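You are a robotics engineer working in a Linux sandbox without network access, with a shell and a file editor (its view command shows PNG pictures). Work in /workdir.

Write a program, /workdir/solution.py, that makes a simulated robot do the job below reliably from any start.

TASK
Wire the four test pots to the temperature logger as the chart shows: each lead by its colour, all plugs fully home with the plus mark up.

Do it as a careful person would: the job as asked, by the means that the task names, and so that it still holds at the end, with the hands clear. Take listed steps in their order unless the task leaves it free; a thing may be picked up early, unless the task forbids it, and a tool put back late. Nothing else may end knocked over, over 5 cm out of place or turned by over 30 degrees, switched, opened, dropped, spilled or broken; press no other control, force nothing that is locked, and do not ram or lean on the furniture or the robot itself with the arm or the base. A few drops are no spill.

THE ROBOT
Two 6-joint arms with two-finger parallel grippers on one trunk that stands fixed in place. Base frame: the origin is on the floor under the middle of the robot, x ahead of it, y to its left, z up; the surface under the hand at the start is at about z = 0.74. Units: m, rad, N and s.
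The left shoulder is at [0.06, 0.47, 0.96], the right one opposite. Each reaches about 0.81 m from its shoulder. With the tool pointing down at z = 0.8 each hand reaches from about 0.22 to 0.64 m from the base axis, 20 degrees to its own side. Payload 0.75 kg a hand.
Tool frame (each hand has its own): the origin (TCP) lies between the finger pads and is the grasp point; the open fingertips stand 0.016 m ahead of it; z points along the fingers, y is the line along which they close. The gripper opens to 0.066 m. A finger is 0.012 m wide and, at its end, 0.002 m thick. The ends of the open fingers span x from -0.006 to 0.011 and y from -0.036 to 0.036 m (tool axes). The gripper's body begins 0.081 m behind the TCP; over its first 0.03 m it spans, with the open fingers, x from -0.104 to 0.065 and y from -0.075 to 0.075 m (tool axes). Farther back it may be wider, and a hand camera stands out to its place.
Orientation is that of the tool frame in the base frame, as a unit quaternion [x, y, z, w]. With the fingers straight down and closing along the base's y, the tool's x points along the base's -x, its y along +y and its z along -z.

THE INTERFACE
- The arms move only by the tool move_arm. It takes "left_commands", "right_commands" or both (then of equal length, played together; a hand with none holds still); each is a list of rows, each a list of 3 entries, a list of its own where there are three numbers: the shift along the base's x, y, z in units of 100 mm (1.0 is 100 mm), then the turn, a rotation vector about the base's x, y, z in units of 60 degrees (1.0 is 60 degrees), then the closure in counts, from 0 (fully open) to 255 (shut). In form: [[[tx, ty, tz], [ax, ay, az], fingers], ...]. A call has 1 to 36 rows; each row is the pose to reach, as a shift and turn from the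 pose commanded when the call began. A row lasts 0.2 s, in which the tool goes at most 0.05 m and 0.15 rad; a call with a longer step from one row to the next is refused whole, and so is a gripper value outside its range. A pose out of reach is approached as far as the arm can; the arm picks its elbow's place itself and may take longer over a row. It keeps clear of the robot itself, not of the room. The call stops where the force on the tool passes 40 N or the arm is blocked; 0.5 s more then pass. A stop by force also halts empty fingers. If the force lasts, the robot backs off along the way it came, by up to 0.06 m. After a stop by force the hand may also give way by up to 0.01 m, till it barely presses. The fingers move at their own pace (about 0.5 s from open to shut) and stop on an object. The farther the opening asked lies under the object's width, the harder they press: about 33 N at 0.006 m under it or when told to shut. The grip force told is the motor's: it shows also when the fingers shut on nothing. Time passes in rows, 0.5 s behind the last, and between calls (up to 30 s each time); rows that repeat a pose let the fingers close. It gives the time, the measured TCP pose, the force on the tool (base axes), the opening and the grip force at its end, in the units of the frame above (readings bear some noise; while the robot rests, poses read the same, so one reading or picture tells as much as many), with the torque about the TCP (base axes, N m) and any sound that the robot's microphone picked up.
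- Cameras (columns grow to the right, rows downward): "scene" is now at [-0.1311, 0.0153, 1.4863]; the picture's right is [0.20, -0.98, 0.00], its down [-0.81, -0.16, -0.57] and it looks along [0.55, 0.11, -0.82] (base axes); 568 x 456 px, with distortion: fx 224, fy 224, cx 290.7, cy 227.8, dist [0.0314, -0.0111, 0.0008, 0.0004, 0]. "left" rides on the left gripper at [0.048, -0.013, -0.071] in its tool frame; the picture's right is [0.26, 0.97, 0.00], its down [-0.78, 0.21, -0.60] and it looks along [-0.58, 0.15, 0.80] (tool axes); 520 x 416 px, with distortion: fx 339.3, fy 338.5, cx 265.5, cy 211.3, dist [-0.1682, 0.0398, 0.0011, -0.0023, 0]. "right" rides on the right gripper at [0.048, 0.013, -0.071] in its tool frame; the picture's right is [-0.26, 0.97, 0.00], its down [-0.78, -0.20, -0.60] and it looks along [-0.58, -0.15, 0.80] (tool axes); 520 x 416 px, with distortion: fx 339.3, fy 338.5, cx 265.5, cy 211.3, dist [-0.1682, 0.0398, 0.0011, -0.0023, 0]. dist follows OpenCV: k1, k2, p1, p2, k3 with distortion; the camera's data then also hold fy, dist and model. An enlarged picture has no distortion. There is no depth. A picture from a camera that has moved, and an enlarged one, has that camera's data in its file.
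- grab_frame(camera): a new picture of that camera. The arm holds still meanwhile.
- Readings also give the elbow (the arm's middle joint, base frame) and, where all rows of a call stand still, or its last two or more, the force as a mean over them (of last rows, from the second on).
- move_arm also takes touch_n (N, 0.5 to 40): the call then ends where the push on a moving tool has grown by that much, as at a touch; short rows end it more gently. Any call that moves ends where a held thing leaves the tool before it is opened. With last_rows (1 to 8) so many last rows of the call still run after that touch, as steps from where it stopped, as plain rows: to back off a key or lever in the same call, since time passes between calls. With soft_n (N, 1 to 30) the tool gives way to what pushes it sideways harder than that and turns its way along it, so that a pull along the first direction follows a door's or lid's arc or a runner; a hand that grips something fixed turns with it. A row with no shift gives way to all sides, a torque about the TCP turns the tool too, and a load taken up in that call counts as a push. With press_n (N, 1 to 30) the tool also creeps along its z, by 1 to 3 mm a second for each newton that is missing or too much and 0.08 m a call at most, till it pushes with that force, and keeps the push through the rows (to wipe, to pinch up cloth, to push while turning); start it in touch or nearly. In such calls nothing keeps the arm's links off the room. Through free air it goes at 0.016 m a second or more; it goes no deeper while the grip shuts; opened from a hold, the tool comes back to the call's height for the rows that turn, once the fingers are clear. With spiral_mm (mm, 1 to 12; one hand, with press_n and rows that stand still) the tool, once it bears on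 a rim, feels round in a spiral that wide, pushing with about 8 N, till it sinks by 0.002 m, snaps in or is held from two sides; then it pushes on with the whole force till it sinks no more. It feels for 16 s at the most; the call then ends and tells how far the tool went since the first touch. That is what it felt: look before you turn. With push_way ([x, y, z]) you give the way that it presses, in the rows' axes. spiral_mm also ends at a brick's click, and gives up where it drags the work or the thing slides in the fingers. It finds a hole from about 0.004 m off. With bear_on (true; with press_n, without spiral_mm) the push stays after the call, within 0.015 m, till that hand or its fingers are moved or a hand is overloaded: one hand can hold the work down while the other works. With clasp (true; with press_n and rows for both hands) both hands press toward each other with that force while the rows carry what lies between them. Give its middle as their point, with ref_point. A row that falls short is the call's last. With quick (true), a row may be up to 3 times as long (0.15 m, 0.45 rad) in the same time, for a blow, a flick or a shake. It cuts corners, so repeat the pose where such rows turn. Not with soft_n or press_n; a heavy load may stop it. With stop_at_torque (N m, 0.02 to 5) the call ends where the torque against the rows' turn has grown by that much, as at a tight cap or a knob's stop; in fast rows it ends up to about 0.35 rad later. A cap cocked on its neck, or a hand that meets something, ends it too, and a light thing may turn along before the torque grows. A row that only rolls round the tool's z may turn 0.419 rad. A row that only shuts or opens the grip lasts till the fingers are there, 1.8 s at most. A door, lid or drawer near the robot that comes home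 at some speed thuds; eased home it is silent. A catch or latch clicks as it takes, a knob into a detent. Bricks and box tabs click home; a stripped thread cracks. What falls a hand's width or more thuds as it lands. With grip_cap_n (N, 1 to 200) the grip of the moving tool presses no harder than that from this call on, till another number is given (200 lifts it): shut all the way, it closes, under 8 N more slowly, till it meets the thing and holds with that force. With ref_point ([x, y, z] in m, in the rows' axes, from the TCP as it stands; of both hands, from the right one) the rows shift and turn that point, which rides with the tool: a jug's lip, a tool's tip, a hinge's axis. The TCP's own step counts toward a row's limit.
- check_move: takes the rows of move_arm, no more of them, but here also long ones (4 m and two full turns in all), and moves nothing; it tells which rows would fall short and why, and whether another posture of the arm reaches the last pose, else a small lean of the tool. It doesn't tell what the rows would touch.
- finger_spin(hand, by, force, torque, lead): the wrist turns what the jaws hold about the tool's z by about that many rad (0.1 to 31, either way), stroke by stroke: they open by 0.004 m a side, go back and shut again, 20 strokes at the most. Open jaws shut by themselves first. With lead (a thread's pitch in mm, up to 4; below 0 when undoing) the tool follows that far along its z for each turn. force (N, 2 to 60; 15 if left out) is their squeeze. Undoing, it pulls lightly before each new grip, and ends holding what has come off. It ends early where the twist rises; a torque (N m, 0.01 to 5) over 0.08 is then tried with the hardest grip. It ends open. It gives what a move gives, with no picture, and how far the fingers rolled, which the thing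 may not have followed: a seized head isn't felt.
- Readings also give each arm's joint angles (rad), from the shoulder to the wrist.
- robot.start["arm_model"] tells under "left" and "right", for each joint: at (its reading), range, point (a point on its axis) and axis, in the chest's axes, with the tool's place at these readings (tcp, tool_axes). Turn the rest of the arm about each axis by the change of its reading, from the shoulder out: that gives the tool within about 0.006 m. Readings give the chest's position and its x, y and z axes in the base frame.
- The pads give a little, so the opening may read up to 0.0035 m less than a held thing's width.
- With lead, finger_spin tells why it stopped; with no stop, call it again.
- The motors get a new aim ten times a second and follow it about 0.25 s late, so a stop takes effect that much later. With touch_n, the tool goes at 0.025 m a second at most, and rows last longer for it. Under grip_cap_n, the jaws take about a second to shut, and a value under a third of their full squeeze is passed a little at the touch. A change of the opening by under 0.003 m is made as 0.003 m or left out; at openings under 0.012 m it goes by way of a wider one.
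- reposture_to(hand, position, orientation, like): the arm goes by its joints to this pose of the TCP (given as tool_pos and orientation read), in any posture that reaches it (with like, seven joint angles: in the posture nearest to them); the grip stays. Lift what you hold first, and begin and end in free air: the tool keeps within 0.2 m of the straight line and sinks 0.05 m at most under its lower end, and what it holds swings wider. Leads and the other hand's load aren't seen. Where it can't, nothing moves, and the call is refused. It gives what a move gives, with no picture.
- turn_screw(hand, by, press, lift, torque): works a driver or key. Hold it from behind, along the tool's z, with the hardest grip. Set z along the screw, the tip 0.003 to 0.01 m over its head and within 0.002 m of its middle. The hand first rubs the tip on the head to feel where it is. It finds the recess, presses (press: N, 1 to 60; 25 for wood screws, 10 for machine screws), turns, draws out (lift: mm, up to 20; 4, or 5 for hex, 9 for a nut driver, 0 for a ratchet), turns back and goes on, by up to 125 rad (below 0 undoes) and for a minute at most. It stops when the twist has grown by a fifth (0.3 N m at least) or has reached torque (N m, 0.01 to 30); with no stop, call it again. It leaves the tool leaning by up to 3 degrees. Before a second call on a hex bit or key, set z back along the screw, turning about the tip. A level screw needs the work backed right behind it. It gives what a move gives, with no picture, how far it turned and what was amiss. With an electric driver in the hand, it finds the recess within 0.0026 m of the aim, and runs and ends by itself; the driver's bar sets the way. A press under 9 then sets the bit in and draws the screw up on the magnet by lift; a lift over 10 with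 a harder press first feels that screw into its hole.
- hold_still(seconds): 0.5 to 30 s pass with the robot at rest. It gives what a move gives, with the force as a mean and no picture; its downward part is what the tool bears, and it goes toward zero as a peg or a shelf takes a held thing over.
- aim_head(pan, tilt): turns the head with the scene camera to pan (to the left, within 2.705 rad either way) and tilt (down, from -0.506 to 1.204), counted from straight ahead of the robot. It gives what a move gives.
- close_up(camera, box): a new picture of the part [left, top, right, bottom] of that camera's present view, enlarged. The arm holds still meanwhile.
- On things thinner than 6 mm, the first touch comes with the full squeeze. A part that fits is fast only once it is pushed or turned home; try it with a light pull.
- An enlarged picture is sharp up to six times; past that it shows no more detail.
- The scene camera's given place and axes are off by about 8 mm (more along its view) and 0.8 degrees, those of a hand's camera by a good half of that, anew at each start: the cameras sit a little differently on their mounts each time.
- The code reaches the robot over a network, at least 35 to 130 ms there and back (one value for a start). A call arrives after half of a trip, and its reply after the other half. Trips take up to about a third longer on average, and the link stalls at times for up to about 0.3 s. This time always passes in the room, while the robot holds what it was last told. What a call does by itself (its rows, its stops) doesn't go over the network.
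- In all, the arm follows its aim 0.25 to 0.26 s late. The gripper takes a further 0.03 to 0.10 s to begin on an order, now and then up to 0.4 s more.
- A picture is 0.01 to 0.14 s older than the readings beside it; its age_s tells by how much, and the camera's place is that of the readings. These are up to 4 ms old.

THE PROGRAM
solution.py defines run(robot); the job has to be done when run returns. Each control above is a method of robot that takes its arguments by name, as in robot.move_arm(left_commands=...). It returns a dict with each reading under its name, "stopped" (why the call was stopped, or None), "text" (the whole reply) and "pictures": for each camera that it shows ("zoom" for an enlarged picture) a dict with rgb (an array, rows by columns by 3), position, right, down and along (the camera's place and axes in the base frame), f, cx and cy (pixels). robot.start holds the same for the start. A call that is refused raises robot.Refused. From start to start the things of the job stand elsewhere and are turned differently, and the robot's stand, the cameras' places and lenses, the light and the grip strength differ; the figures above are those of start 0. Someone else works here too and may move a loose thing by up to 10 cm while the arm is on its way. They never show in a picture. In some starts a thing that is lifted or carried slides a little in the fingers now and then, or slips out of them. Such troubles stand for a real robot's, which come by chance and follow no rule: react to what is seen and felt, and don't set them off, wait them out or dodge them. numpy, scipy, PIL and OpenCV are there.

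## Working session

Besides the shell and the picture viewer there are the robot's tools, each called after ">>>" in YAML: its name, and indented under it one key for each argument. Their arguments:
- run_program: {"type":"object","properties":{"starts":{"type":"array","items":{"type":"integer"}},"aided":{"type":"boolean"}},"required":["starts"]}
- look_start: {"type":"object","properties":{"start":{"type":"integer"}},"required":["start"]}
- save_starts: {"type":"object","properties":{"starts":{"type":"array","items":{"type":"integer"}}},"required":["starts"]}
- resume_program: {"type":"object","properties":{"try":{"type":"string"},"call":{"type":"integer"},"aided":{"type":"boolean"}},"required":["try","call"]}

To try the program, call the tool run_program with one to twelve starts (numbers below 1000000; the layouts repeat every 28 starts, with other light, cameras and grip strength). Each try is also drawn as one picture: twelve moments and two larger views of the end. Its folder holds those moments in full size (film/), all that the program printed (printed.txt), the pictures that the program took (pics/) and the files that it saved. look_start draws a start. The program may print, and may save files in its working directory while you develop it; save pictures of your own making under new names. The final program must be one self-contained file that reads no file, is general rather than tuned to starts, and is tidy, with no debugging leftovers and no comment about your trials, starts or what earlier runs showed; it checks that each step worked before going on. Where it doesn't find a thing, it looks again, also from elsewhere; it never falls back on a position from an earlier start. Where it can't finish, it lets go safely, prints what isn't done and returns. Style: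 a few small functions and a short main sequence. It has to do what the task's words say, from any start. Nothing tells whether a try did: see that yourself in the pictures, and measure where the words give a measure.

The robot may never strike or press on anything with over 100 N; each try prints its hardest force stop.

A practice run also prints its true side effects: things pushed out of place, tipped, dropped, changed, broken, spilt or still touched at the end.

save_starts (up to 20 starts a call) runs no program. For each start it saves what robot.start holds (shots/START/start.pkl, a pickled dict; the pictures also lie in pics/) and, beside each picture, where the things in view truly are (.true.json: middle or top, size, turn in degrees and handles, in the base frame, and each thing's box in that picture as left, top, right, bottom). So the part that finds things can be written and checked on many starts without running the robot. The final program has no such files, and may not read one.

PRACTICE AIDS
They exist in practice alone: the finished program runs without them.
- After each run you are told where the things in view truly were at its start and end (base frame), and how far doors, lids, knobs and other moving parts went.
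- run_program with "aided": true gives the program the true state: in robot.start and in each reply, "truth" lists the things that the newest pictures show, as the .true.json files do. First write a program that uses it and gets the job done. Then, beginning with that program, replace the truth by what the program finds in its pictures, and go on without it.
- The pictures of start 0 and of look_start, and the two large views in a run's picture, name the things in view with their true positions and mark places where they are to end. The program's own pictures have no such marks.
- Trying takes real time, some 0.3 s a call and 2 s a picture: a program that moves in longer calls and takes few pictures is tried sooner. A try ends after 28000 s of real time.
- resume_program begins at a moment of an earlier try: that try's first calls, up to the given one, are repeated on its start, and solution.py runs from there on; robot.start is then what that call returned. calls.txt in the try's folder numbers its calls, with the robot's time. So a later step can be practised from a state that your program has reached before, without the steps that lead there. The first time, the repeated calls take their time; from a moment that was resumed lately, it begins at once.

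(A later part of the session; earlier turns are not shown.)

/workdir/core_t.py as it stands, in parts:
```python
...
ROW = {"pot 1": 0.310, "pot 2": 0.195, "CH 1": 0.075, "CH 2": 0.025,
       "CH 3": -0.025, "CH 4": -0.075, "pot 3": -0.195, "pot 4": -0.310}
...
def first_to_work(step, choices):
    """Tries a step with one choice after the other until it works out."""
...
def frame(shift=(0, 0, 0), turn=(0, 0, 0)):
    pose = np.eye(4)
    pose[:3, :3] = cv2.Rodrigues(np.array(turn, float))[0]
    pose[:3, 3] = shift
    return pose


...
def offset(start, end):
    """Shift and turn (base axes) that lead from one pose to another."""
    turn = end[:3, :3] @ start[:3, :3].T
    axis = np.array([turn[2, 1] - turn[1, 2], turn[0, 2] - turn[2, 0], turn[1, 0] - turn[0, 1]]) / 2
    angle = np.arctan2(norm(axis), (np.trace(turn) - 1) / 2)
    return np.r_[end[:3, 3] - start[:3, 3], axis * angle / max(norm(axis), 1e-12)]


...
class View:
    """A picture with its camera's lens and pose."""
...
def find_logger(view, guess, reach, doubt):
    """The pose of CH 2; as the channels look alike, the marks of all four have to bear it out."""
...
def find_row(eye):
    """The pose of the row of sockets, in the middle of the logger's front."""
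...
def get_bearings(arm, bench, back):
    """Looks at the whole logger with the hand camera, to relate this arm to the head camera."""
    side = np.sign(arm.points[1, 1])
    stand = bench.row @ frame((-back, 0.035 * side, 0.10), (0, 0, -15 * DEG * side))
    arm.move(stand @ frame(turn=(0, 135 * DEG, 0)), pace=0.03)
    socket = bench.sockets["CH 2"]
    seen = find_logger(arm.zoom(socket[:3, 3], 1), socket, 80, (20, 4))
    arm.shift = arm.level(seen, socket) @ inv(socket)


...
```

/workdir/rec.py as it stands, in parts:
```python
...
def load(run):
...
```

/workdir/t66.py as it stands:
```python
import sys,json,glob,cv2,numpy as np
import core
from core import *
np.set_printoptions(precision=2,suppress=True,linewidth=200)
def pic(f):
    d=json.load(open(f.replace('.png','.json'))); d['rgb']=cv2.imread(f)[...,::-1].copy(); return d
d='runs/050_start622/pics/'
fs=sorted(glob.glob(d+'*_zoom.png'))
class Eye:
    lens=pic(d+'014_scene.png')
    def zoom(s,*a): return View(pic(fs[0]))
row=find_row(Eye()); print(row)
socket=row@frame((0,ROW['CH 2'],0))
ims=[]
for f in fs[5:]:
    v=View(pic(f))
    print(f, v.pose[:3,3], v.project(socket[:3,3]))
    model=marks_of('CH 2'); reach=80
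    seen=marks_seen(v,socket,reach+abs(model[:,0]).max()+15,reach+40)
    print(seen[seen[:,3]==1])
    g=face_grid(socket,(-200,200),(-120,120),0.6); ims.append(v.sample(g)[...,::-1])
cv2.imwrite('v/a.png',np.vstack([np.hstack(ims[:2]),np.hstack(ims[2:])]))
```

>>> run_program:
  starts: [622,617,620,623,626,629,632,635,638,641,642]

```text
start 622: the program ran to its end; ended at 912 s after 633 calls; force stops 0; side effects: none; picture: runs/051_start622/film.png
truly, at the start (base frame, m): yellow lead middle [0.31, 0.157, 0.744]; yellow plug middle [0.422, 0.167, 0.746], turned -103.0 degrees; yellow plug middle [0.406, 0.099, 0.746], turned -104.0 degrees; green lead middle [0.304, -0.376, 0.742]; green plug middle [0.391, -0.306, 0.746], turned -70.0 degrees; green plug middle [0.415, -0.372, 0.746], turned -70.0 degrees; orange lead middle [0.342, 0.303, 0.742]; orange plug middle [0.454, 0.292, 0.746], turned -114.0 degrees; orange plug middle [0.425, 0.228, 0.746], turned -114.0 degrees; purple lead middle [0.32, -0.18, 0.742]; purple plug middle [0.414, -0.121, 0.746], turned -76.0 degrees; purple plug middle [0.431, -0.189, 0.746], turned -76.0 degrees
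truly, at the end (base frame, m): yellow lead middle [0.42, 0.172, 0.753]; yellow plug middle [0.512, 0.341, 0.78], turned -91.0 degrees; yellow plug middle [0.512, 0.005, 0.78], turned -90.0 degrees; green lead middle [0.405, 0.164, 0.755]; green plug middle [0.512, 0.225, 0.78], turned -91.0 degrees; green plug middle [0.512, 0.105, 0.78], turned -91.0 degrees; orange lead middle [0.405, -0.106, 0.756]; orange plug middle [0.512, -0.045, 0.78], turned -90.0 degrees; orange plug middle [0.512, -0.165, 0.78], turned -90.0 degrees; purple lead middle [0.42, -0.11, 0.754]; purple plug middle [0.512, 0.055, 0.78], turned -90.0 degrees; purple plug middle [0.512, -0.28, 0.78], turned -90.0 degrees
all eight plugs are home

start 617: the program ran to its end; ended at 815 s after 606 calls; force stops 1, the hardest at 40 N; side effects: none; picture: runs/051_start617/film.png
truly, at the start (base frame, m): yellow lead middle [0.281, 0.156, 0.742]; yellow plug middle [0.392, 0.154, 0.746], turned -109.0 degrees; yellow plug middle [0.369, 0.088, 0.746], turned -109.0 degrees; green lead middle [0.252, -0.281, 0.742]; green plug middle [0.339, -0.211, 0.746], turned -70.0 degrees; green plug middle [0.364, -0.276, 0.746], turned -70.0 degrees; orange lead middle [0.234, 0.322, 0.74]; orange plug middle [0.34, 0.358, 0.746], turned -89.0 degrees; orange plug middle [0.341, 0.288, 0.746], turned -89.0 degrees; purple lead middle [0.359, -0.112, 0.742]; purple plug middle [0.445, -0.086, 0.746], turned -65.0 degrees; purple plug middle [0.475, -0.15, 0.746], turned -65.0 degrees
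truly, at the end (base frame, m): yellow lead middle [0.42, 0.17, 0.754]; yellow plug middle [0.512, 0.34, 0.78], turned -91.0 degrees; yellow plug middle [0.512, 0.005, 0.78], turned -90.0 degrees; green lead middle [0.404, 0.167, 0.755]; green plug middle [0.512, 0.225, 0.78], turned -90.0 degrees; green plug middle [0.512, 0.106, 0.78], turned -91.0 degrees; orange lead middle [0.404, -0.105, 0.756]; orange plug middle [0.512, -0.045, 0.78], turned -90.0 degrees; orange plug middle [0.512, -0.165, 0.78], turned -90.0 degrees; purple lead middle [0.418, -0.106, 0.756]; purple plug middle [0.512, 0.055, 0.78], turned -91.0 degrees; purple plug middle [0.512, -0.28, 0.78], turned -90.0 degrees
all eight plugs are home

start 620: the program ran to its end; ended at 40 s after 33 calls; force stops 0; side effects: none; picture: runs/051_start620/film.png
truly, at the start (base frame, m): yellow lead middle [0.353, 0.098, 0.743]; yellow plug middle [0.462, 0.12, 0.746], turned -97.0 degrees; yellow plug middle [0.454, 0.05, 0.746], turned -98.0 degrees; green lead middle [0.261, -0.271, 0.742]; green plug middle [0.362, -0.223, 0.746], turned -83.0 degrees; green plug middle [0.37, -0.293, 0.746], turned -83.0 degrees; orange lead middle [0.248, 0.368, 0.742]; orange plug middle [0.359, 0.37, 0.746], turned -107.0 degrees; orange plug middle [0.339, 0.303, 0.746], turned -107.0 degrees; purple lead middle [0.328, -0.051, 0.743]; purple plug middle [0.439, -0.038, 0.746], turned -101.0 degrees; purple plug middle [0.426, -0.106, 0.746], turned -101.0 degrees
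truly, at the end (base frame, m): yellow lead middle [0.353, 0.098, 0.743]; yellow plug middle [0.462, 0.12, 0.746], turned -97.0 degrees; yellow plug middle [0.454, 0.05, 0.746], turned -98.0 degrees; green lead middle [0.261, -0.271, 0.742]; green plug middle [0.362, -0.223, 0.746], turned -83.0 degrees; green plug middle [0.37, -0.293, 0.746], turned -83.0 degrees; orange lead middle [0.248, 0.368, 0.742]; orange plug middle [0.359, 0.37, 0.746], turned -107.0 degrees; orange plug middle [0.339, 0.303, 0.746], turned -107.0 degrees; purple lead middle [0.328, -0.051, 0.743]; purple plug middle [0.439, -0.038, 0.746], turned -101.0 degrees; purple plug middle [0.426, -0.106, 0.746], turned -101.0 degrees
trying again: the socket's holes are not in view
trying again: the socket's holes are not in view
trying again: the socket's holes are not in view
broken off: the socket's holes are not in view
not done: no plug is home in CH 1, CH 2, CH 3, CH 4, pot 1, pot 2, pot 3, pot 4

start 623: the program ran to its end; ended at 846 s after 655 calls; force stops 0; side effects: none; picture: runs/051_start623/film.png
truly, at the start (base frame, m): yellow lead middle [0.339, 0.0, 0.743]; yellow plug middle [0.401, 0.092, 0.746], turned -55.0 degrees; yellow plug middle [0.449, 0.039, 0.746], turned -55.0 degrees; green lead middle [0.324, -0.335, 0.742]; green plug middle [0.392, -0.248, 0.746], turned -56.0 degrees; green plug middle [0.431, -0.306, 0.746], turned -56.0 degrees; orange lead middle [0.383, 0.266, 0.742]; orange plug middle [0.459, 0.348, 0.746], turned -61.0 degrees; orange plug middle [0.492, 0.286, 0.746], turned -61.0 degrees; purple lead middle [0.376, -0.104, 0.743]; purple plug middle [0.486, -0.068, 0.746], turned -86.0 degrees; purple plug middle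 [0.48, -0.135, 0.746], turned -88.0 degrees
truly, at the end (base frame, m): yellow lead middle [0.419, 0.17, 0.754]; yellow plug middle [0.512, 0.34, 0.78], turned -90.0 degrees; yellow plug middle [0.512, 0.006, 0.78], turned -90.0 degrees; green lead middle [0.405, 0.166, 0.756]; green plug middle [0.511, 0.226, 0.78], turned -90.0 degrees; green plug middle [0.512, 0.105, 0.78], turned -90.0 degrees; orange lead middle [0.405, -0.106, 0.756]; orange plug middle [0.512, -0.045, 0.78], turned -90.0 degrees; orange plug middle [0.512, -0.165, 0.78], turned -90.0 degrees; purple lead middle [0.42, -0.11, 0.754]; purple plug middle [0.512, 0.056, 0.78], turned -91.0 degrees; purple plug middle [0.512, -0.28, 0.78], turned -90.0 degrees
all eight plugs are home

start 626: the program ran to its end; ended at 780 s after 594 calls; force stops 4, the hardest at 40 N; side effects: none; picture: runs/051_start626/film.png
truly, at the start (base frame, m): yellow lead middle [0.331, 0.071, 0.743]; yellow plug middle [0.414, 0.147, 0.746], turned -66.0 degrees; yellow plug middle [0.442, 0.083, 0.746], turned -66.0 degrees; green lead middle [0.257, -0.274, 0.742]; green plug middle [0.358, -0.225, 0.746], turned -83.0 degrees; green plug middle [0.366, -0.295, 0.746], turned -83.0 degrees; orange lead middle [0.313, 0.401, 0.742]; orange plug middle [0.424, 0.416, 0.746], turned -101.0 degrees; orange plug middle [0.411, 0.348, 0.746], turned -101.0 degrees; purple lead middle [0.308, -0.008, 0.743]; purple plug middle [0.415, 0.024, 0.747], turned -91.0 degrees; purple plug middle [0.414, -0.046, 0.746], turned -91.0 degrees
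truly, at the end (base frame, m): yellow lead middle [0.42, 0.175, 0.754]; yellow plug middle [0.512, 0.34, 0.78], turned -90.0 degrees; yellow plug middle [0.512, 0.005, 0.78], turned -90.0 degrees; green lead middle [0.405, 0.167, 0.755]; green plug middle [0.512, 0.225, 0.78], turned -90.0 degrees; green plug middle [0.512, 0.106, 0.78], turned -91.0 degrees; orange lead middle [0.405, -0.105, 0.756]; orange plug middle [0.512, -0.045, 0.78], turned -90.0 degrees; orange plug middle [0.512, -0.165, 0.78], turned -90.0 degrees; purple lead middle [0.42, -0.109, 0.754]; purple plug middle [0.512, 0.056, 0.78], turned -92.0 degrees; purple plug middle [0.512, -0.28, 0.78], turned -90.0 degrees
all eight plugs are home

start 629: the program ran to its end; ended at 1077 s after 741 calls; force stops 0; side effects: none; picture: runs/051_start629/film.png
truly, at the start (base frame, m): yellow lead middle [0.322, 0.278, 0.744]; yellow plug middle [0.434, 0.254, 0.746], turned -115.0 degrees; yellow plug middle [0.395, 0.197, 0.746], turned -123.0 degrees; green lead middle [0.264, -0.228, 0.742]; green plug middle [0.372, -0.253, 0.746], turned -121.0 degrees; green plug middle [0.336, -0.312, 0.746], turned -121.0 degrees; orange lead middle [0.344, 0.451, 0.743]; orange plug middle [0.456, 0.465, 0.746], turned -102.0 degrees; orange plug middle [0.436, 0.394, 0.746], turned -98.0 degrees; purple lead middle [0.31, -0.123, 0.742]; purple plug middle [0.422, -0.117, 0.746], turned -105.0 degrees; purple plug middle [0.404, -0.184, 0.746], turned -105.0 degrees; wiring chart middle [0.796, 0.129, 0.903], turned -97.0 degrees
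truly, at the end (base frame, m): yellow lead middle [0.42, 0.172, 0.754]; yellow plug middle [0.511, 0.341, 0.78], turned -92.0 degrees; yellow plug middle [0.512, 0.005, 0.78], turned -91.0 degrees; green lead middle [0.402, 0.107, 0.76]; green plug middle [0.511, 0.223, 0.78], turned -86.0 degrees; green plug middle [0.511, 0.103, 0.78], turned -86.0 degrees; orange lead middle [0.4, -0.122, 0.757]; orange plug middle [0.512, -0.045, 0.78], turned -90.0 degrees; orange plug middle [0.512, -0.165, 0.78], turned -90.0 degrees; purple lead middle [0.421, -0.111, 0.753]; purple plug middle [0.512, 0.055, 0.78], turned -91.0 degrees; purple plug middle [0.512, -0.28, 0.78], turned -90.0 degrees
trying again: the fingers did not close on the green plug's sides
trying again: the fingers did not close on the green plug's sides
trying again: the fingers hold the green plug too high up
all eight plugs are home

start 632: the program ran to its end; ended at 849 s after 627 calls; force stops 0; side effects: none; picture: runs/051_start632/film.png
truly, at the start (base frame, m): yellow lead middle [0.295, 0.184, 0.742]; yellow plug middle [0.403, 0.209, 0.746], turned -95.0 degrees; yellow plug middle [0.397, 0.14, 0.746], turned -95.0 degrees; green lead middle [0.322, -0.377, 0.742]; green plug middle [0.41, -0.327, 0.746], turned -81.0 degrees; green plug middle [0.443, -0.386, 0.746], turned -80.0 degrees; orange lead middle [0.301, 0.378, 0.742]; orange plug middle [0.404, 0.421, 0.746], turned -86.0 degrees; orange plug middle [0.409, 0.351, 0.746], turned -86.0 degrees; purple lead middle [0.372, -0.219, 0.742]; purple plug middle [0.457, -0.152, 0.746], turned -69.0 degrees; purple plug middle [0.484, -0.214, 0.746], turned -73.0 degrees; wiring chart middle [0.783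, 0.082, 0.903], turned -89.0 degrees
truly, at the end (base frame, m): yellow lead middle [0.42, 0.171, 0.754]; yellow plug middle [0.512, 0.34, 0.78], turned -91.0 degrees; yellow plug middle [0.512, 0.005, 0.78], turned -90.0 degrees; green lead middle [0.405, 0.162, 0.755]; green plug middle [0.512, 0.225, 0.78], turned -90.0 degrees; green plug middle [0.512, 0.105, 0.78], turned -90.0 degrees; orange lead middle [0.405, -0.107, 0.756]; orange plug middle [0.512, -0.045, 0.78], turned -90.0 degrees; orange plug middle [0.512, -0.165, 0.78], turned -90.0 degrees; purple lead middle [0.42, -0.111, 0.754]; purple plug middle [0.512, 0.055, 0.78], turned -90.0 degrees; purple plug middle [0.512, -0.28, 0.78], turned -89.0 degrees
all eight plugs are home

start 635: the program ran to its end; ended at 1031 s after 704 calls; force stops 0; side effects: none; picture: runs/051_start635/film.png
truly, at the start (base frame, m): yellow lead middle [0.319, 0.12, 0.744]; yellow plug middle [0.433, 0.144, 0.746], turned -96.0 degrees; yellow plug middle [0.419, 0.066, 0.747], turned -100.0 degrees; green lead middle [0.37, -0.402, 0.742]; green plug middle [0.463, -0.341, 0.746], turned -75.0 degrees; green plug middle [0.481, -0.408, 0.746], turned -75.0 degrees; orange lead middle [0.346, 0.331, 0.742]; orange plug middle [0.45, 0.373, 0.746], turned -87.0 degrees; orange plug middle [0.454, 0.303, 0.746], turned -87.0 degrees; purple lead middle [0.315, -0.002, 0.742]; purple plug middle [0.428, 0.005, 0.746], turned -103.0 degrees; purple plug middle [0.41, -0.062, 0.746], turned -103.0 degrees
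truly, at the end (base frame, m): yellow lead middle [0.42, 0.171, 0.754]; yellow plug middle [0.511, 0.341, 0.78], turned -91.0 degrees; yellow plug middle [0.512, 0.005, 0.78], turned -90.0 degrees; green lead middle [0.405, 0.164, 0.755]; green plug middle [0.512, 0.225, 0.78], turned -91.0 degrees; green plug middle [0.512, 0.105, 0.78], turned -90.0 degrees; orange lead middle [0.405, -0.104, 0.756]; orange plug middle [0.512, -0.044, 0.78], turned -92.0 degrees; orange plug middle [0.512, -0.165, 0.78], turned -91.0 degrees; purple lead middle [0.42, -0.11, 0.754]; purple plug middle [0.512, 0.055, 0.78], turned -90.0 degrees; purple plug middle [0.512, -0.28, 0.78], turned -90.0 degrees
all eight plugs are home

start 638: the program ran to its end; ended at 778 s after 591 calls; force stops 0; side effects: none; picture: runs/051_start638/film.png
truly, at the start (base frame, m): yellow lead middle [0.313, 0.22, 0.742]; yellow plug middle [0.424, 0.208, 0.746], turned -115.0 degrees; yellow plug middle [0.395, 0.144, 0.746], turned -115.0 degrees; green lead middle [0.34, -0.273, 0.742]; green plug middle [0.427, -0.204, 0.746], turned -70.0 degrees; green plug middle [0.451, -0.27, 0.746], turned -70.0 degrees; orange lead middle [0.328, 0.428, 0.742]; orange plug middle [0.439, 0.437, 0.746], turned -104.0 degrees; orange plug middle [0.422, 0.369, 0.746], turned -104.0 degrees; purple lead middle [0.341, -0.056, 0.742]; purple plug middle [0.453, -0.063, 0.746], turned -112.0 degrees; purple plug middle [0.427, -0.128, 0.746], turned -112.0 degrees
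truly, at the end (base frame, m): yellow lead middle [0.42, 0.171, 0.754]; yellow plug middle [0.512, 0.34, 0.78], turned -91.0 degrees; yellow plug middle [0.512, 0.005, 0.78], turned -90.0 degrees; green lead middle [0.405, 0.167, 0.756]; green plug middle [0.512, 0.225, 0.78], turned -90.0 degrees; green plug middle [0.512, 0.105, 0.78], turned -90.0 degrees; orange lead middle [0.404, -0.105, 0.756]; orange plug middle [0.512, -0.045, 0.78], turned -90.0 degrees; orange plug middle [0.512, -0.165, 0.78], turned -90.0 degrees; purple lead middle [0.421, -0.112, 0.754]; purple plug middle [0.512, 0.055, 0.78], turned -90.0 degrees; purple plug middle [0.512, -0.281, 0.78], turned -88.0 degrees
all eight plugs are home

start 641: the program ran to its end; ended at 785 s after 595 calls; force stops 1, the hardest at 40 N; side effects: none; picture: runs/051_start641/film.png
truly, at the start (base frame, m): yellow lead middle [0.345, 0.065, 0.743]; yellow plug middle [0.452, 0.099, 0.746], turned -90.0 degrees; yellow plug middle [0.451, 0.029, 0.747], turned -90.0 degrees; green lead middle [0.249, -0.315, 0.742]; green plug middle [0.361, -0.313, 0.746], turned -107.0 degrees; green plug middle [0.34, -0.38, 0.746], turned -107.0 degrees; orange lead middle [0.289, 0.262, 0.742]; orange plug middle [0.401, 0.256, 0.746], turned -111.0 degrees; orange plug middle [0.375, 0.191, 0.746], turned -111.0 degrees; purple lead middle [0.349, -0.069, 0.743]; purple plug middle [0.46, -0.073, 0.746], turned -111.0 degrees; purple plug middle [0.436, -0.138, 0.746], turned -111.0 degrees
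truly, at the end (base frame, m): yellow lead middle [0.42, 0.119, 0.754]; yellow plug middle [0.512, 0.29, 0.78], turned -90.0 degrees; yellow plug middle [0.512, -0.046, 0.78], turned -89.0 degrees; green lead middle [0.405, 0.117, 0.755]; green plug middle [0.512, 0.175, 0.78], turned -90.0 degrees; green plug middle [0.512, 0.055, 0.78], turned -91.0 degrees; orange lead middle [0.405, -0.155, 0.756]; orange plug middle [0.512, -0.095, 0.78], turned -89.0 degrees; orange plug middle [0.512, -0.215, 0.78], turned -90.0 degrees; purple lead middle [0.42, -0.163, 0.754]; purple plug middle [0.512, 0.004, 0.78], turned -89.0 degrees; purple plug middle [0.512, -0.331, 0.78], turned -89.0 degrees
all eight plugs are home

start 642: the program ran to its end; ended at 1184 s after 920 calls; force stops 0; side effects: none; picture: runs/051_start642/film.png
truly, at the start (base frame, m): yellow lead middle [0.365, 0.16, 0.742]; yellow plug middle [0.474, 0.135, 0.746], turned -121.0 degrees; yellow plug middle [0.438, 0.075, 0.746], turned -121.0 degrees; green lead middle [0.282, -0.299, 0.743]; green plug middle [0.382, -0.256, 0.746], turned -85.0 degrees; green plug middle [0.391, -0.325, 0.746], turned -84.0 degrees; orange lead middle [0.399, 0.464, 0.742]; orange plug middle [0.506, 0.432, 0.746], turned -125.0 degrees; orange plug middle [0.466, 0.375, 0.746], turned -125.0 degrees; purple lead middle [0.283, -0.139, 0.743]; purple plug middle [0.38, -0.083, 0.746], turned -78.0 degrees; purple plug middle [0.395, -0.151, 0.746], turned -79.0 degrees
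truly, at the end (base frame, m): yellow lead middle [0.42, 0.173, 0.754]; yellow plug middle [0.512, 0.34, 0.78], turned -91.0 degrees; yellow plug middle [0.512, 0.006, 0.78], turned -91.0 degrees; green lead middle [0.403, 0.154, 0.755]; green plug middle [0.512, 0.226, 0.78], turned -91.0 degrees; green plug middle [0.512, 0.106, 0.78], turned -91.0 degrees; orange lead middle [0.404, -0.105, 0.755]; orange plug middle [0.512, -0.045, 0.78], turned -91.0 degrees; orange plug middle [0.512, -0.165, 0.78], turned -90.0 degrees; purple lead middle [0.42, -0.109, 0.754]; purple plug middle [0.512, 0.055, 0.78], turned -90.0 degrees; purple plug middle [0.512, -0.28, 0.78], turned -91.0 degrees
all eight plugs are home
```

```bash
cd /workdir && sed -i 's#runs/050_start622#runs/051_start620#' t66.py && python t66.py | awk '/runs/ || NR<5 {print; next} {gsub(/[\[\]]/,""); if ($2>-70 && $2<25 && $1>-130 && $1<130) print}'; cat runs/051_start620/calls.txt | tr '\n' ';'; ls runs/051_start629/film
```

```text
[[ 1.    0.01  0.    0.57]
 [-0.01  1.    0.    0.01]
 [ 0.    0.    1.    0.78]
 [ 0.    0.    0.    1.  ]]
runs/051_start620/pics/022_zoom.png [0.36 0.06 0.89] [278.5  127.33]
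   55.32    3.12   44.81    1.  
  -17.85    0.95   50.      1.  
  -94.99   -1.21   54.44    1.  
  -44.96   -8.37   29.62    1.  
 -117.89  -21.52   55.75    1.  
   61.22  -32.9    55.56    1.  
   45.63  -33.5    41.31    1.  
  -11.47  -35.95   59.44    1.  
  -27.96  -36.66   45.25    1.  
  -88.01  -39.17   63.25    1.  
 -105.42  -39.91   47.94    1.  
runs/051_start620/pics/024_zoom.png [0.38 0.06 0.89] [285.19 107.68]
   59.69   -3.2    46.5     1.  
  -15.62   -6.05   50.31    1.  
  -95.38   -8.98   57.12    1.  
 -107.96  -16.63   69.38    1.  
 -118.76  -15.65   76.31    1.  
  -43.48  -15.87   30.94    1.  
  -37.29  -26.25   70.62    1.  
 -119.26  -29.65   51.56    1.  
   65.7   -39.96   57.88    1.  
   49.71  -40.76   43.88    1.  
   -8.95  -43.84   63.06    1.  
  -25.9   -44.73   47.12    1.  
  -87.96  -47.88   67.94    1.  
 -105.97  -48.83   50.44    1.  
  -32.07  -61.34   83.88    1.  
runs/051_start620/pics/026_zoom.png [0.4  0.05 0.9 ] [287.89  88.09]
   53.67   24.59   25.      1.  
   65.15   -9.62   51.31    1.  
  -13.98  -13.4    54.19    1.  
  -98.62  -17.31   61.69    1.  
  -36.94  -18.43   53.      1.  
 -123.53  -24.43   84.75    1.  
  -43.35  -23.95   34.38    1.  
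  -98.27  -28.66   66.19    1.  
   43.07  -30.21   65.38    1.  
  -36.73  -34.69   69.44    1.  
   71.43  -47.83   62.75    1.  
   54.65  -48.89   47.69    1.  
   -6.83  -52.81   69.06    1.  
  -24.75  -53.95   51.69    1.  
  -90.35  -56.65   41.62    1.  
   47.79  -65.64   85.69    1.  
runs/051_start620/pics/029_zoom.png [0.34 0.05 0.9 ] [289.73 125.41]
 -114.09    7.19   35.75    1.  
   53.38    3.44   41.      1.  
  -16.82    1.48   45.44    1.  
  -42.71   -7.6    27.06    1.  
   59.12  -31.24   51.06    1.  
   44.08  -31.84   37.81    1.  
  -10.71  -34.11   53.75    1.  
  -26.51  -34.75   40.19    1.  
  -83.75  -37.08   56.75    1.  
 -100.33  -37.79   42.69    1.  
1 2.0 s move_arm;2 2.1 s grab_frame;3 3.9 s move_arm;4 4.0 s grab_frame;5 6.2 s move_arm;6 8.6 s move_arm;7 8.7 s grab_frame;8 10.5 s move_arm;9 10.5 s grab_frame;10 12.8 s move_arm;11 14.0 s aim_head;12 14.1 s grab_frame;13 14.3 s close_up;14 15.1 s close_up;15 15.2 s close_up;16 15.3 s close_up;17 15.3 s close_up;18 20.1 s move_arm;19 20.1 s close_up;20 21.8 s move_arm;21 21.9 s close_up;22 23.5 s move_arm;23 23.6 s close_up;24 25.4 s move_arm;25 25.5 s close_up;26 26.8 s move_arm;27 27.6 s move_arm;28 30.0 s move_arm;29 34.4 s move_arm;30 35.4 s move_arm;31 36.2 s move_arm;32 38.6 s move_arm;33 40.2 s move_arm;00_0s.png
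01_21s.png
02_64s.png
03_116s.png
04_173s.png
05_232s.png
06_313s.png
07_397s.png
08_504s.png
09_724s.png
10_894s.png
11_1077s.png
```

View /workdir/v/a.png

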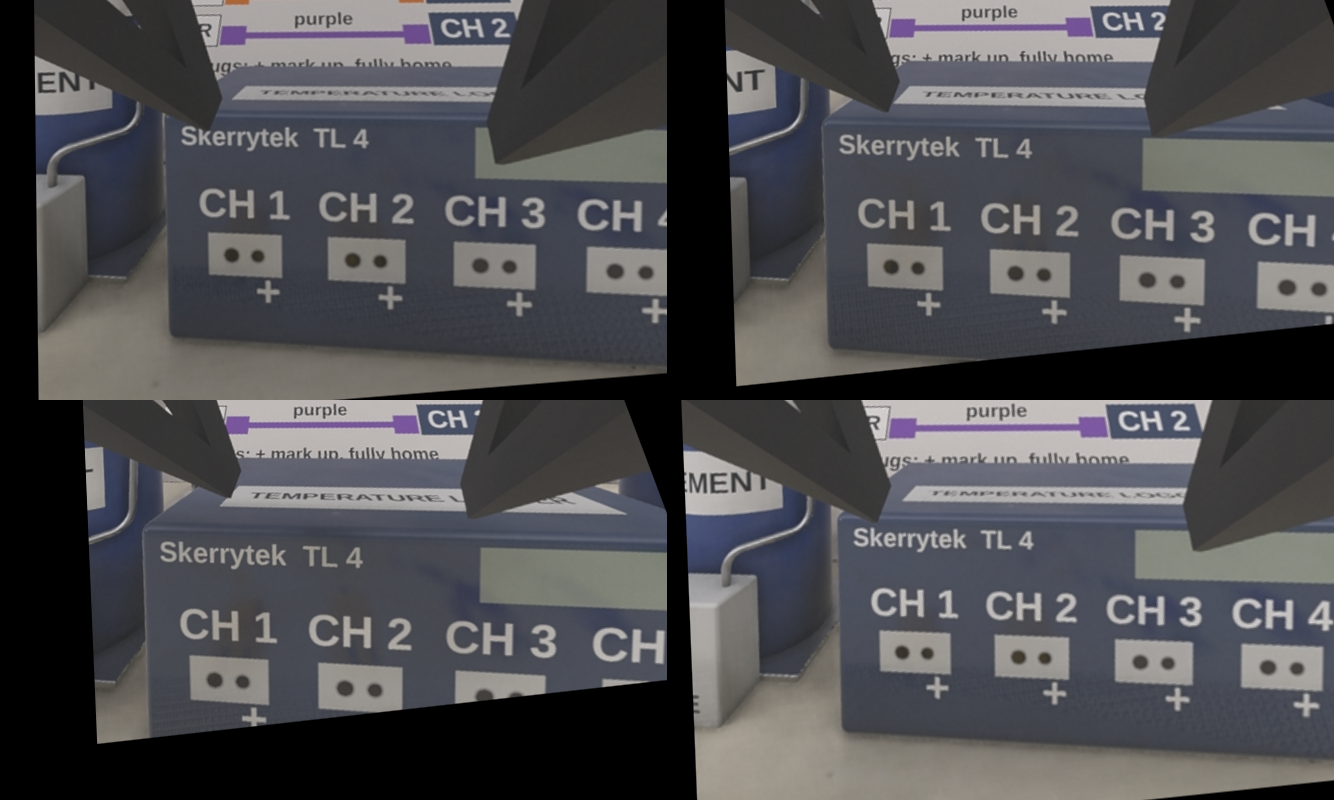

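View /workdir/runs/051_start629/film.png

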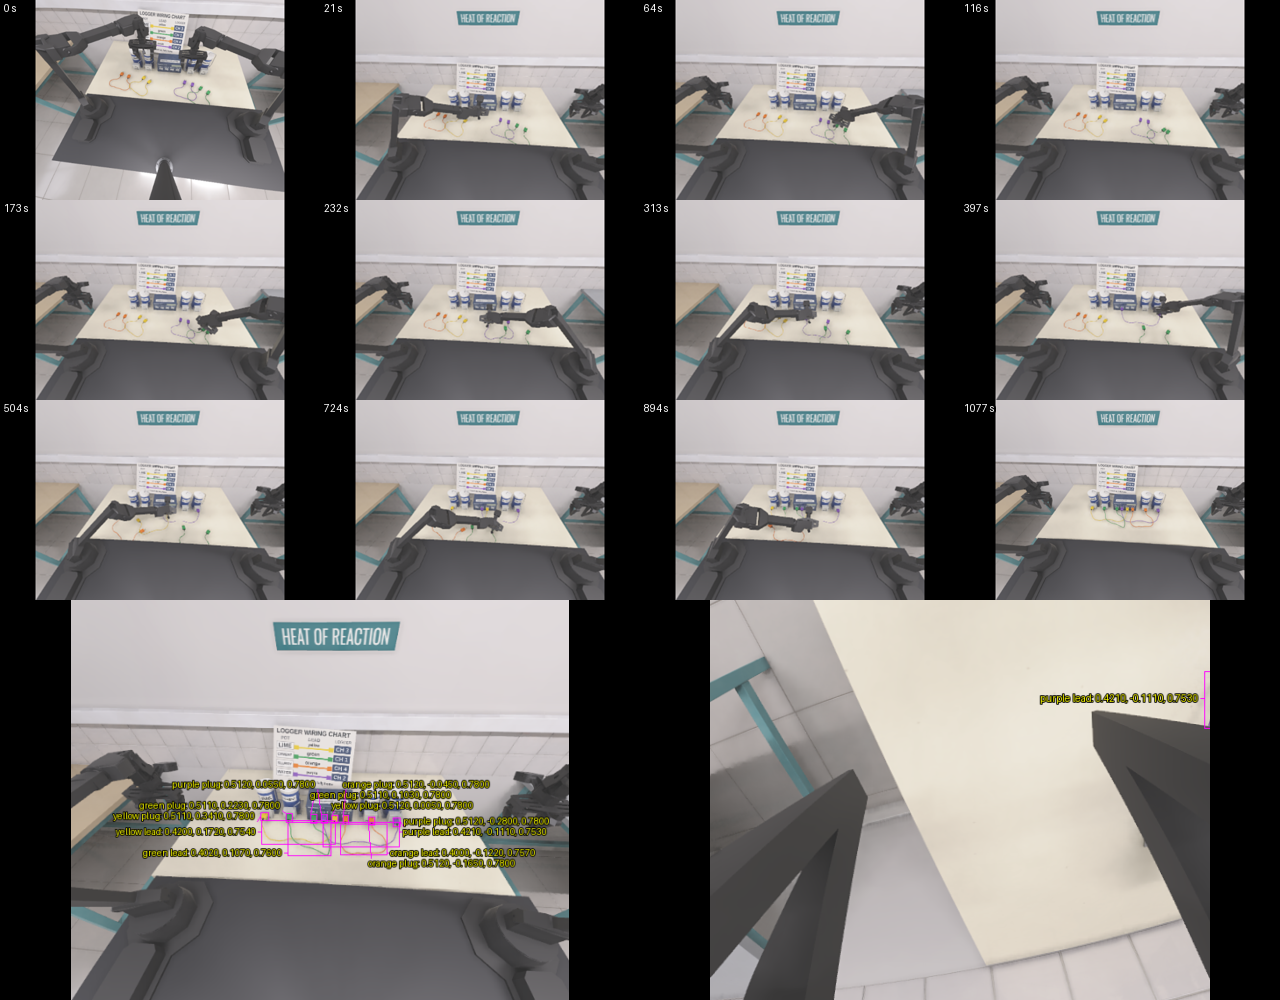

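```bash
cd /workdir && python - <<'E'
s=open('core_t.py').read()
a='''    socket = bench.sockets["CH 2"]
    seen = find_logger(arm.zoom(socket[:3, 3], 1), socket, 80, (20, 4))
'''
b='''    socket = bench.sockets["CH 2"]
    view = arm.zoom(socket[:3, 3], 1)
    seen = first_to_work(lambda depth: find_logger(view, socket @ frame((depth, 0, 0)), 80, (20, 4)), (0, -0.05, 0.05))
'''
assert s.count(a)==1; s=s.replace(a,b)
open('core.py','w').write(s)
E
awk 'length>120' core.py | wc -l
cat > t68.py <<'E'
import json,glob,cv2,numpy as np,core as m
np.set_printoptions(precision=1,suppress=True,linewidth=200)
def pic(f):
    d=json.load(open(f.replace('.png','.json'))); d['rgb']=cv2.imread(f)[...,::-1].copy(); return d
d='runs/051_start620'
fs=sorted(glob.glob(d+'/pics/*_zoom.png')); sc=sorted(glob.glob(d+'/pics/*_scene.png'))
class Eye:
    lens=pic(sc[1])
    def zoom(s,*a): return m.View(pic(fs[0]))
row=m.find_row(Eye()); print(row[:3,3]*1000)
socket=row@m.frame((0,m.ROW['CH 2'],0))
for f in fs[5:9]:
    for x in (0,-0.05,0.05):
        try:
            o=m.offset(socket,m.find_logger(m.View(pic(f)),socket@m.frame((x,0,0)),80,(20,4))); print(f[-12:],x,np.r_[o[:3]*1000,o[3:]/m.DEG])
        except m.Setback as e: print(f[-12:],x,e)
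fs=sorted(glob.glob('runs/051_start629/pics/*_zoom.png'))[-3:]
cv2.imwrite('v/b.png',np.hstack([cv2.imread(f) for f in fs[:2]]).repeat(1,0))
im=cv2.imread('v/b.png'); cv2.imwrite('v/b.png',cv2.resize(im,None,fx=1.5,fy=1.5,interpolation=cv2.INTER_CUBIC))
E
python t68.py; sed -n '/^def move_plug/,/^def /p;/^def plug_in/,/^def /p' core.py | head -90
```

```text
0
[572.9  10.8 780. ]
022_zoom.png 0 the socket's holes are not in view
022_zoom.png -0.05 [-68.9  -6.   10.   -0.5  -1.4  -4.2]
022_zoom.png 0.05 the socket's holes are not in view
024_zoom.png 0 the socket's holes are not in view
024_zoom.png -0.05 [-67.3  -4.5  10.4  -0.5  -1.6  -4.2]
024_zoom.png 0.05 the socket's holes are not in view
026_zoom.png 0 the socket's holes are not in view
026_zoom.png -0.05 the logger's front is not in view
026_zoom.png 0.05 the socket's holes are not in view
029_zoom.png 0 the socket's holes are not in view
029_zoom.png -0.05 [-69.4  -7.8  10.8  -0.5  -1.3  -4.3]
029_zoom.png 0.05 the socket's holes are not in view
def plug_in(arm, bench, colour, name):
    """Brings the held plug before its socket, lines it up and presses it home."""
    guess = arm.shift @ bench.sockets[name]
    stand = guess @ frame((-STAND_OFF, arm.mount[1, 3], -0.004))
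    carry(arm, stand, arm.shift @ bench.row)

    def look_from(aside):
        if aside.any():
            arm.move(stand @ frame(aside) @ inv(arm.held))
        return sight_socket(arm, colour, name, guess)

    socket = first_to_work(look_from, np.array([(0, 0, 0), (0, 0, -12), (0, 15, -12), (0, -15, -12)]) * MM)
    stands, doubt = (0.06, 0.04, 0.029, 0.022), 2
    for y, z in AIMS:
        try:
            socket = line_up(arm, colour, socket, stands, doubt)
            feed_in(arm, socket @ frame((0, y, z)))
            touch = depth(arm, socket)
            if press_home(arm, socket):
                return
            if depth(arm, socket) < touch + 1.2 * MM:
                socket, doubt = socket @ frame((touch + PIN - 0.3 * MM, 0, 0)), 0.1
            stands = (0.042, 0.03, 0.023)
        finally:
            if "snap" not in arm.heard and arm.gap > 0.02:
                draw_out(arm, socket)
    raise Setback(f"the {colour} plug did not go into {name}")


def let_go(arm):
def move_plug(arm, bench, move):
    """Takes one end of a lead to a spot on the table or, without one, into its socket."""
    lead, end = move.lead, move.end
    pick(arm, arm.shift @ lead.ends[end], lead.colour, TILTS[move.tilt], move.hemmed_in)
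    if end in lead.stuck:
        draw_out(arm, arm.pose @ arm.held)
    if move.spot is None:
        plug_in(arm, bench, lead.colour, lead.names[end])
        lead.home.add(end)
    else:
        put_down(arm, arm.shift @ move.spot, arm.shift @ bench.row)


def size_up(robot, arms):
```

View /workdir/v/b.png

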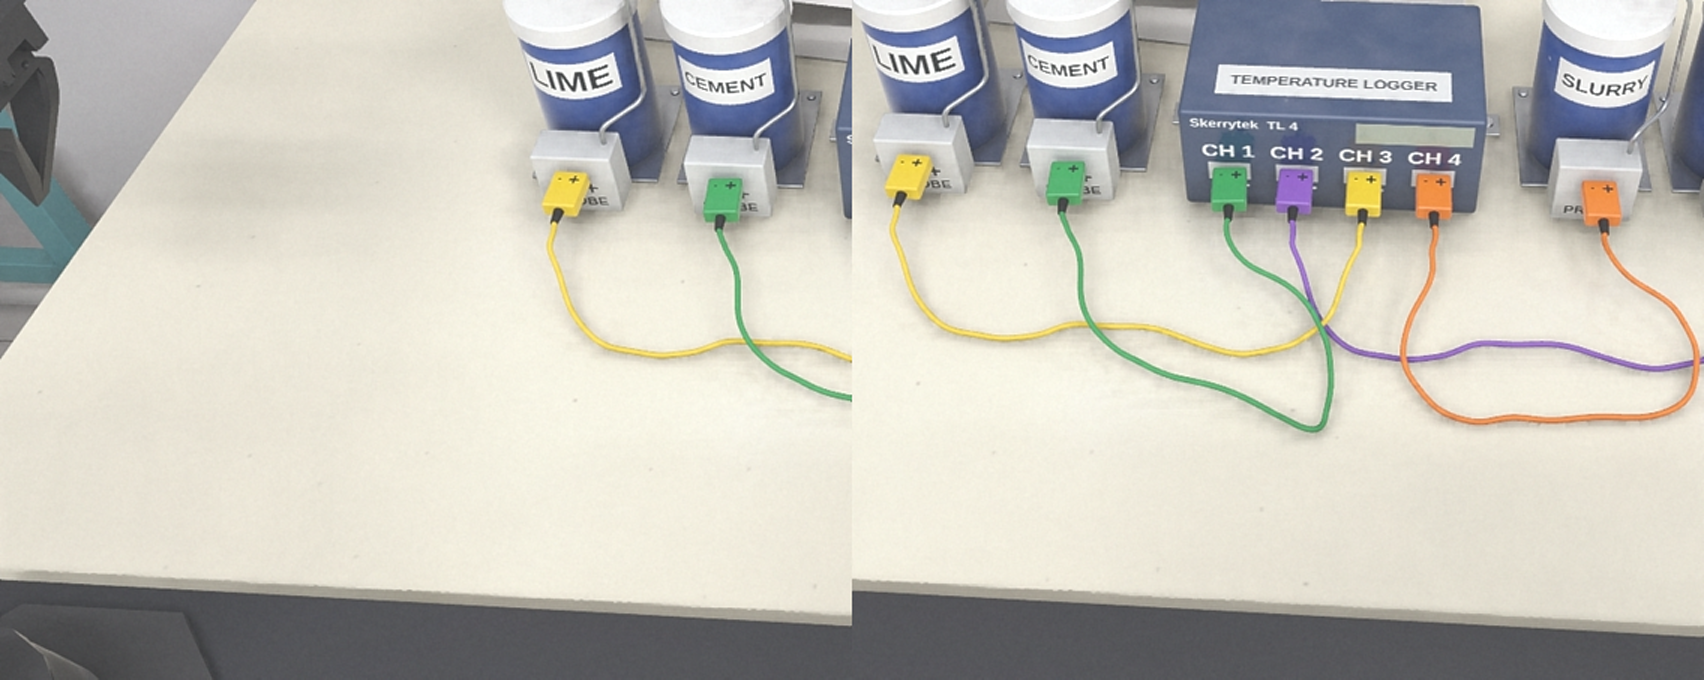

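```bash
cd /workdir && cp core.py solution.py && cp core.py core_u.py && python -c "import solution" && diff core_t.py solution.py
```

```text
853c853,854
<     seen = find_logger(arm.zoom(socket[:3, 3], 1), socket, 80, (20, 4))
---
>     view = arm.zoom(socket[:3, 3], 1)
>     seen = first_to_work(lambda depth: find_logger(view, socket @ frame((depth, 0, 0)), 80, (20, 4)), (0, -0.05, 0.05))
```

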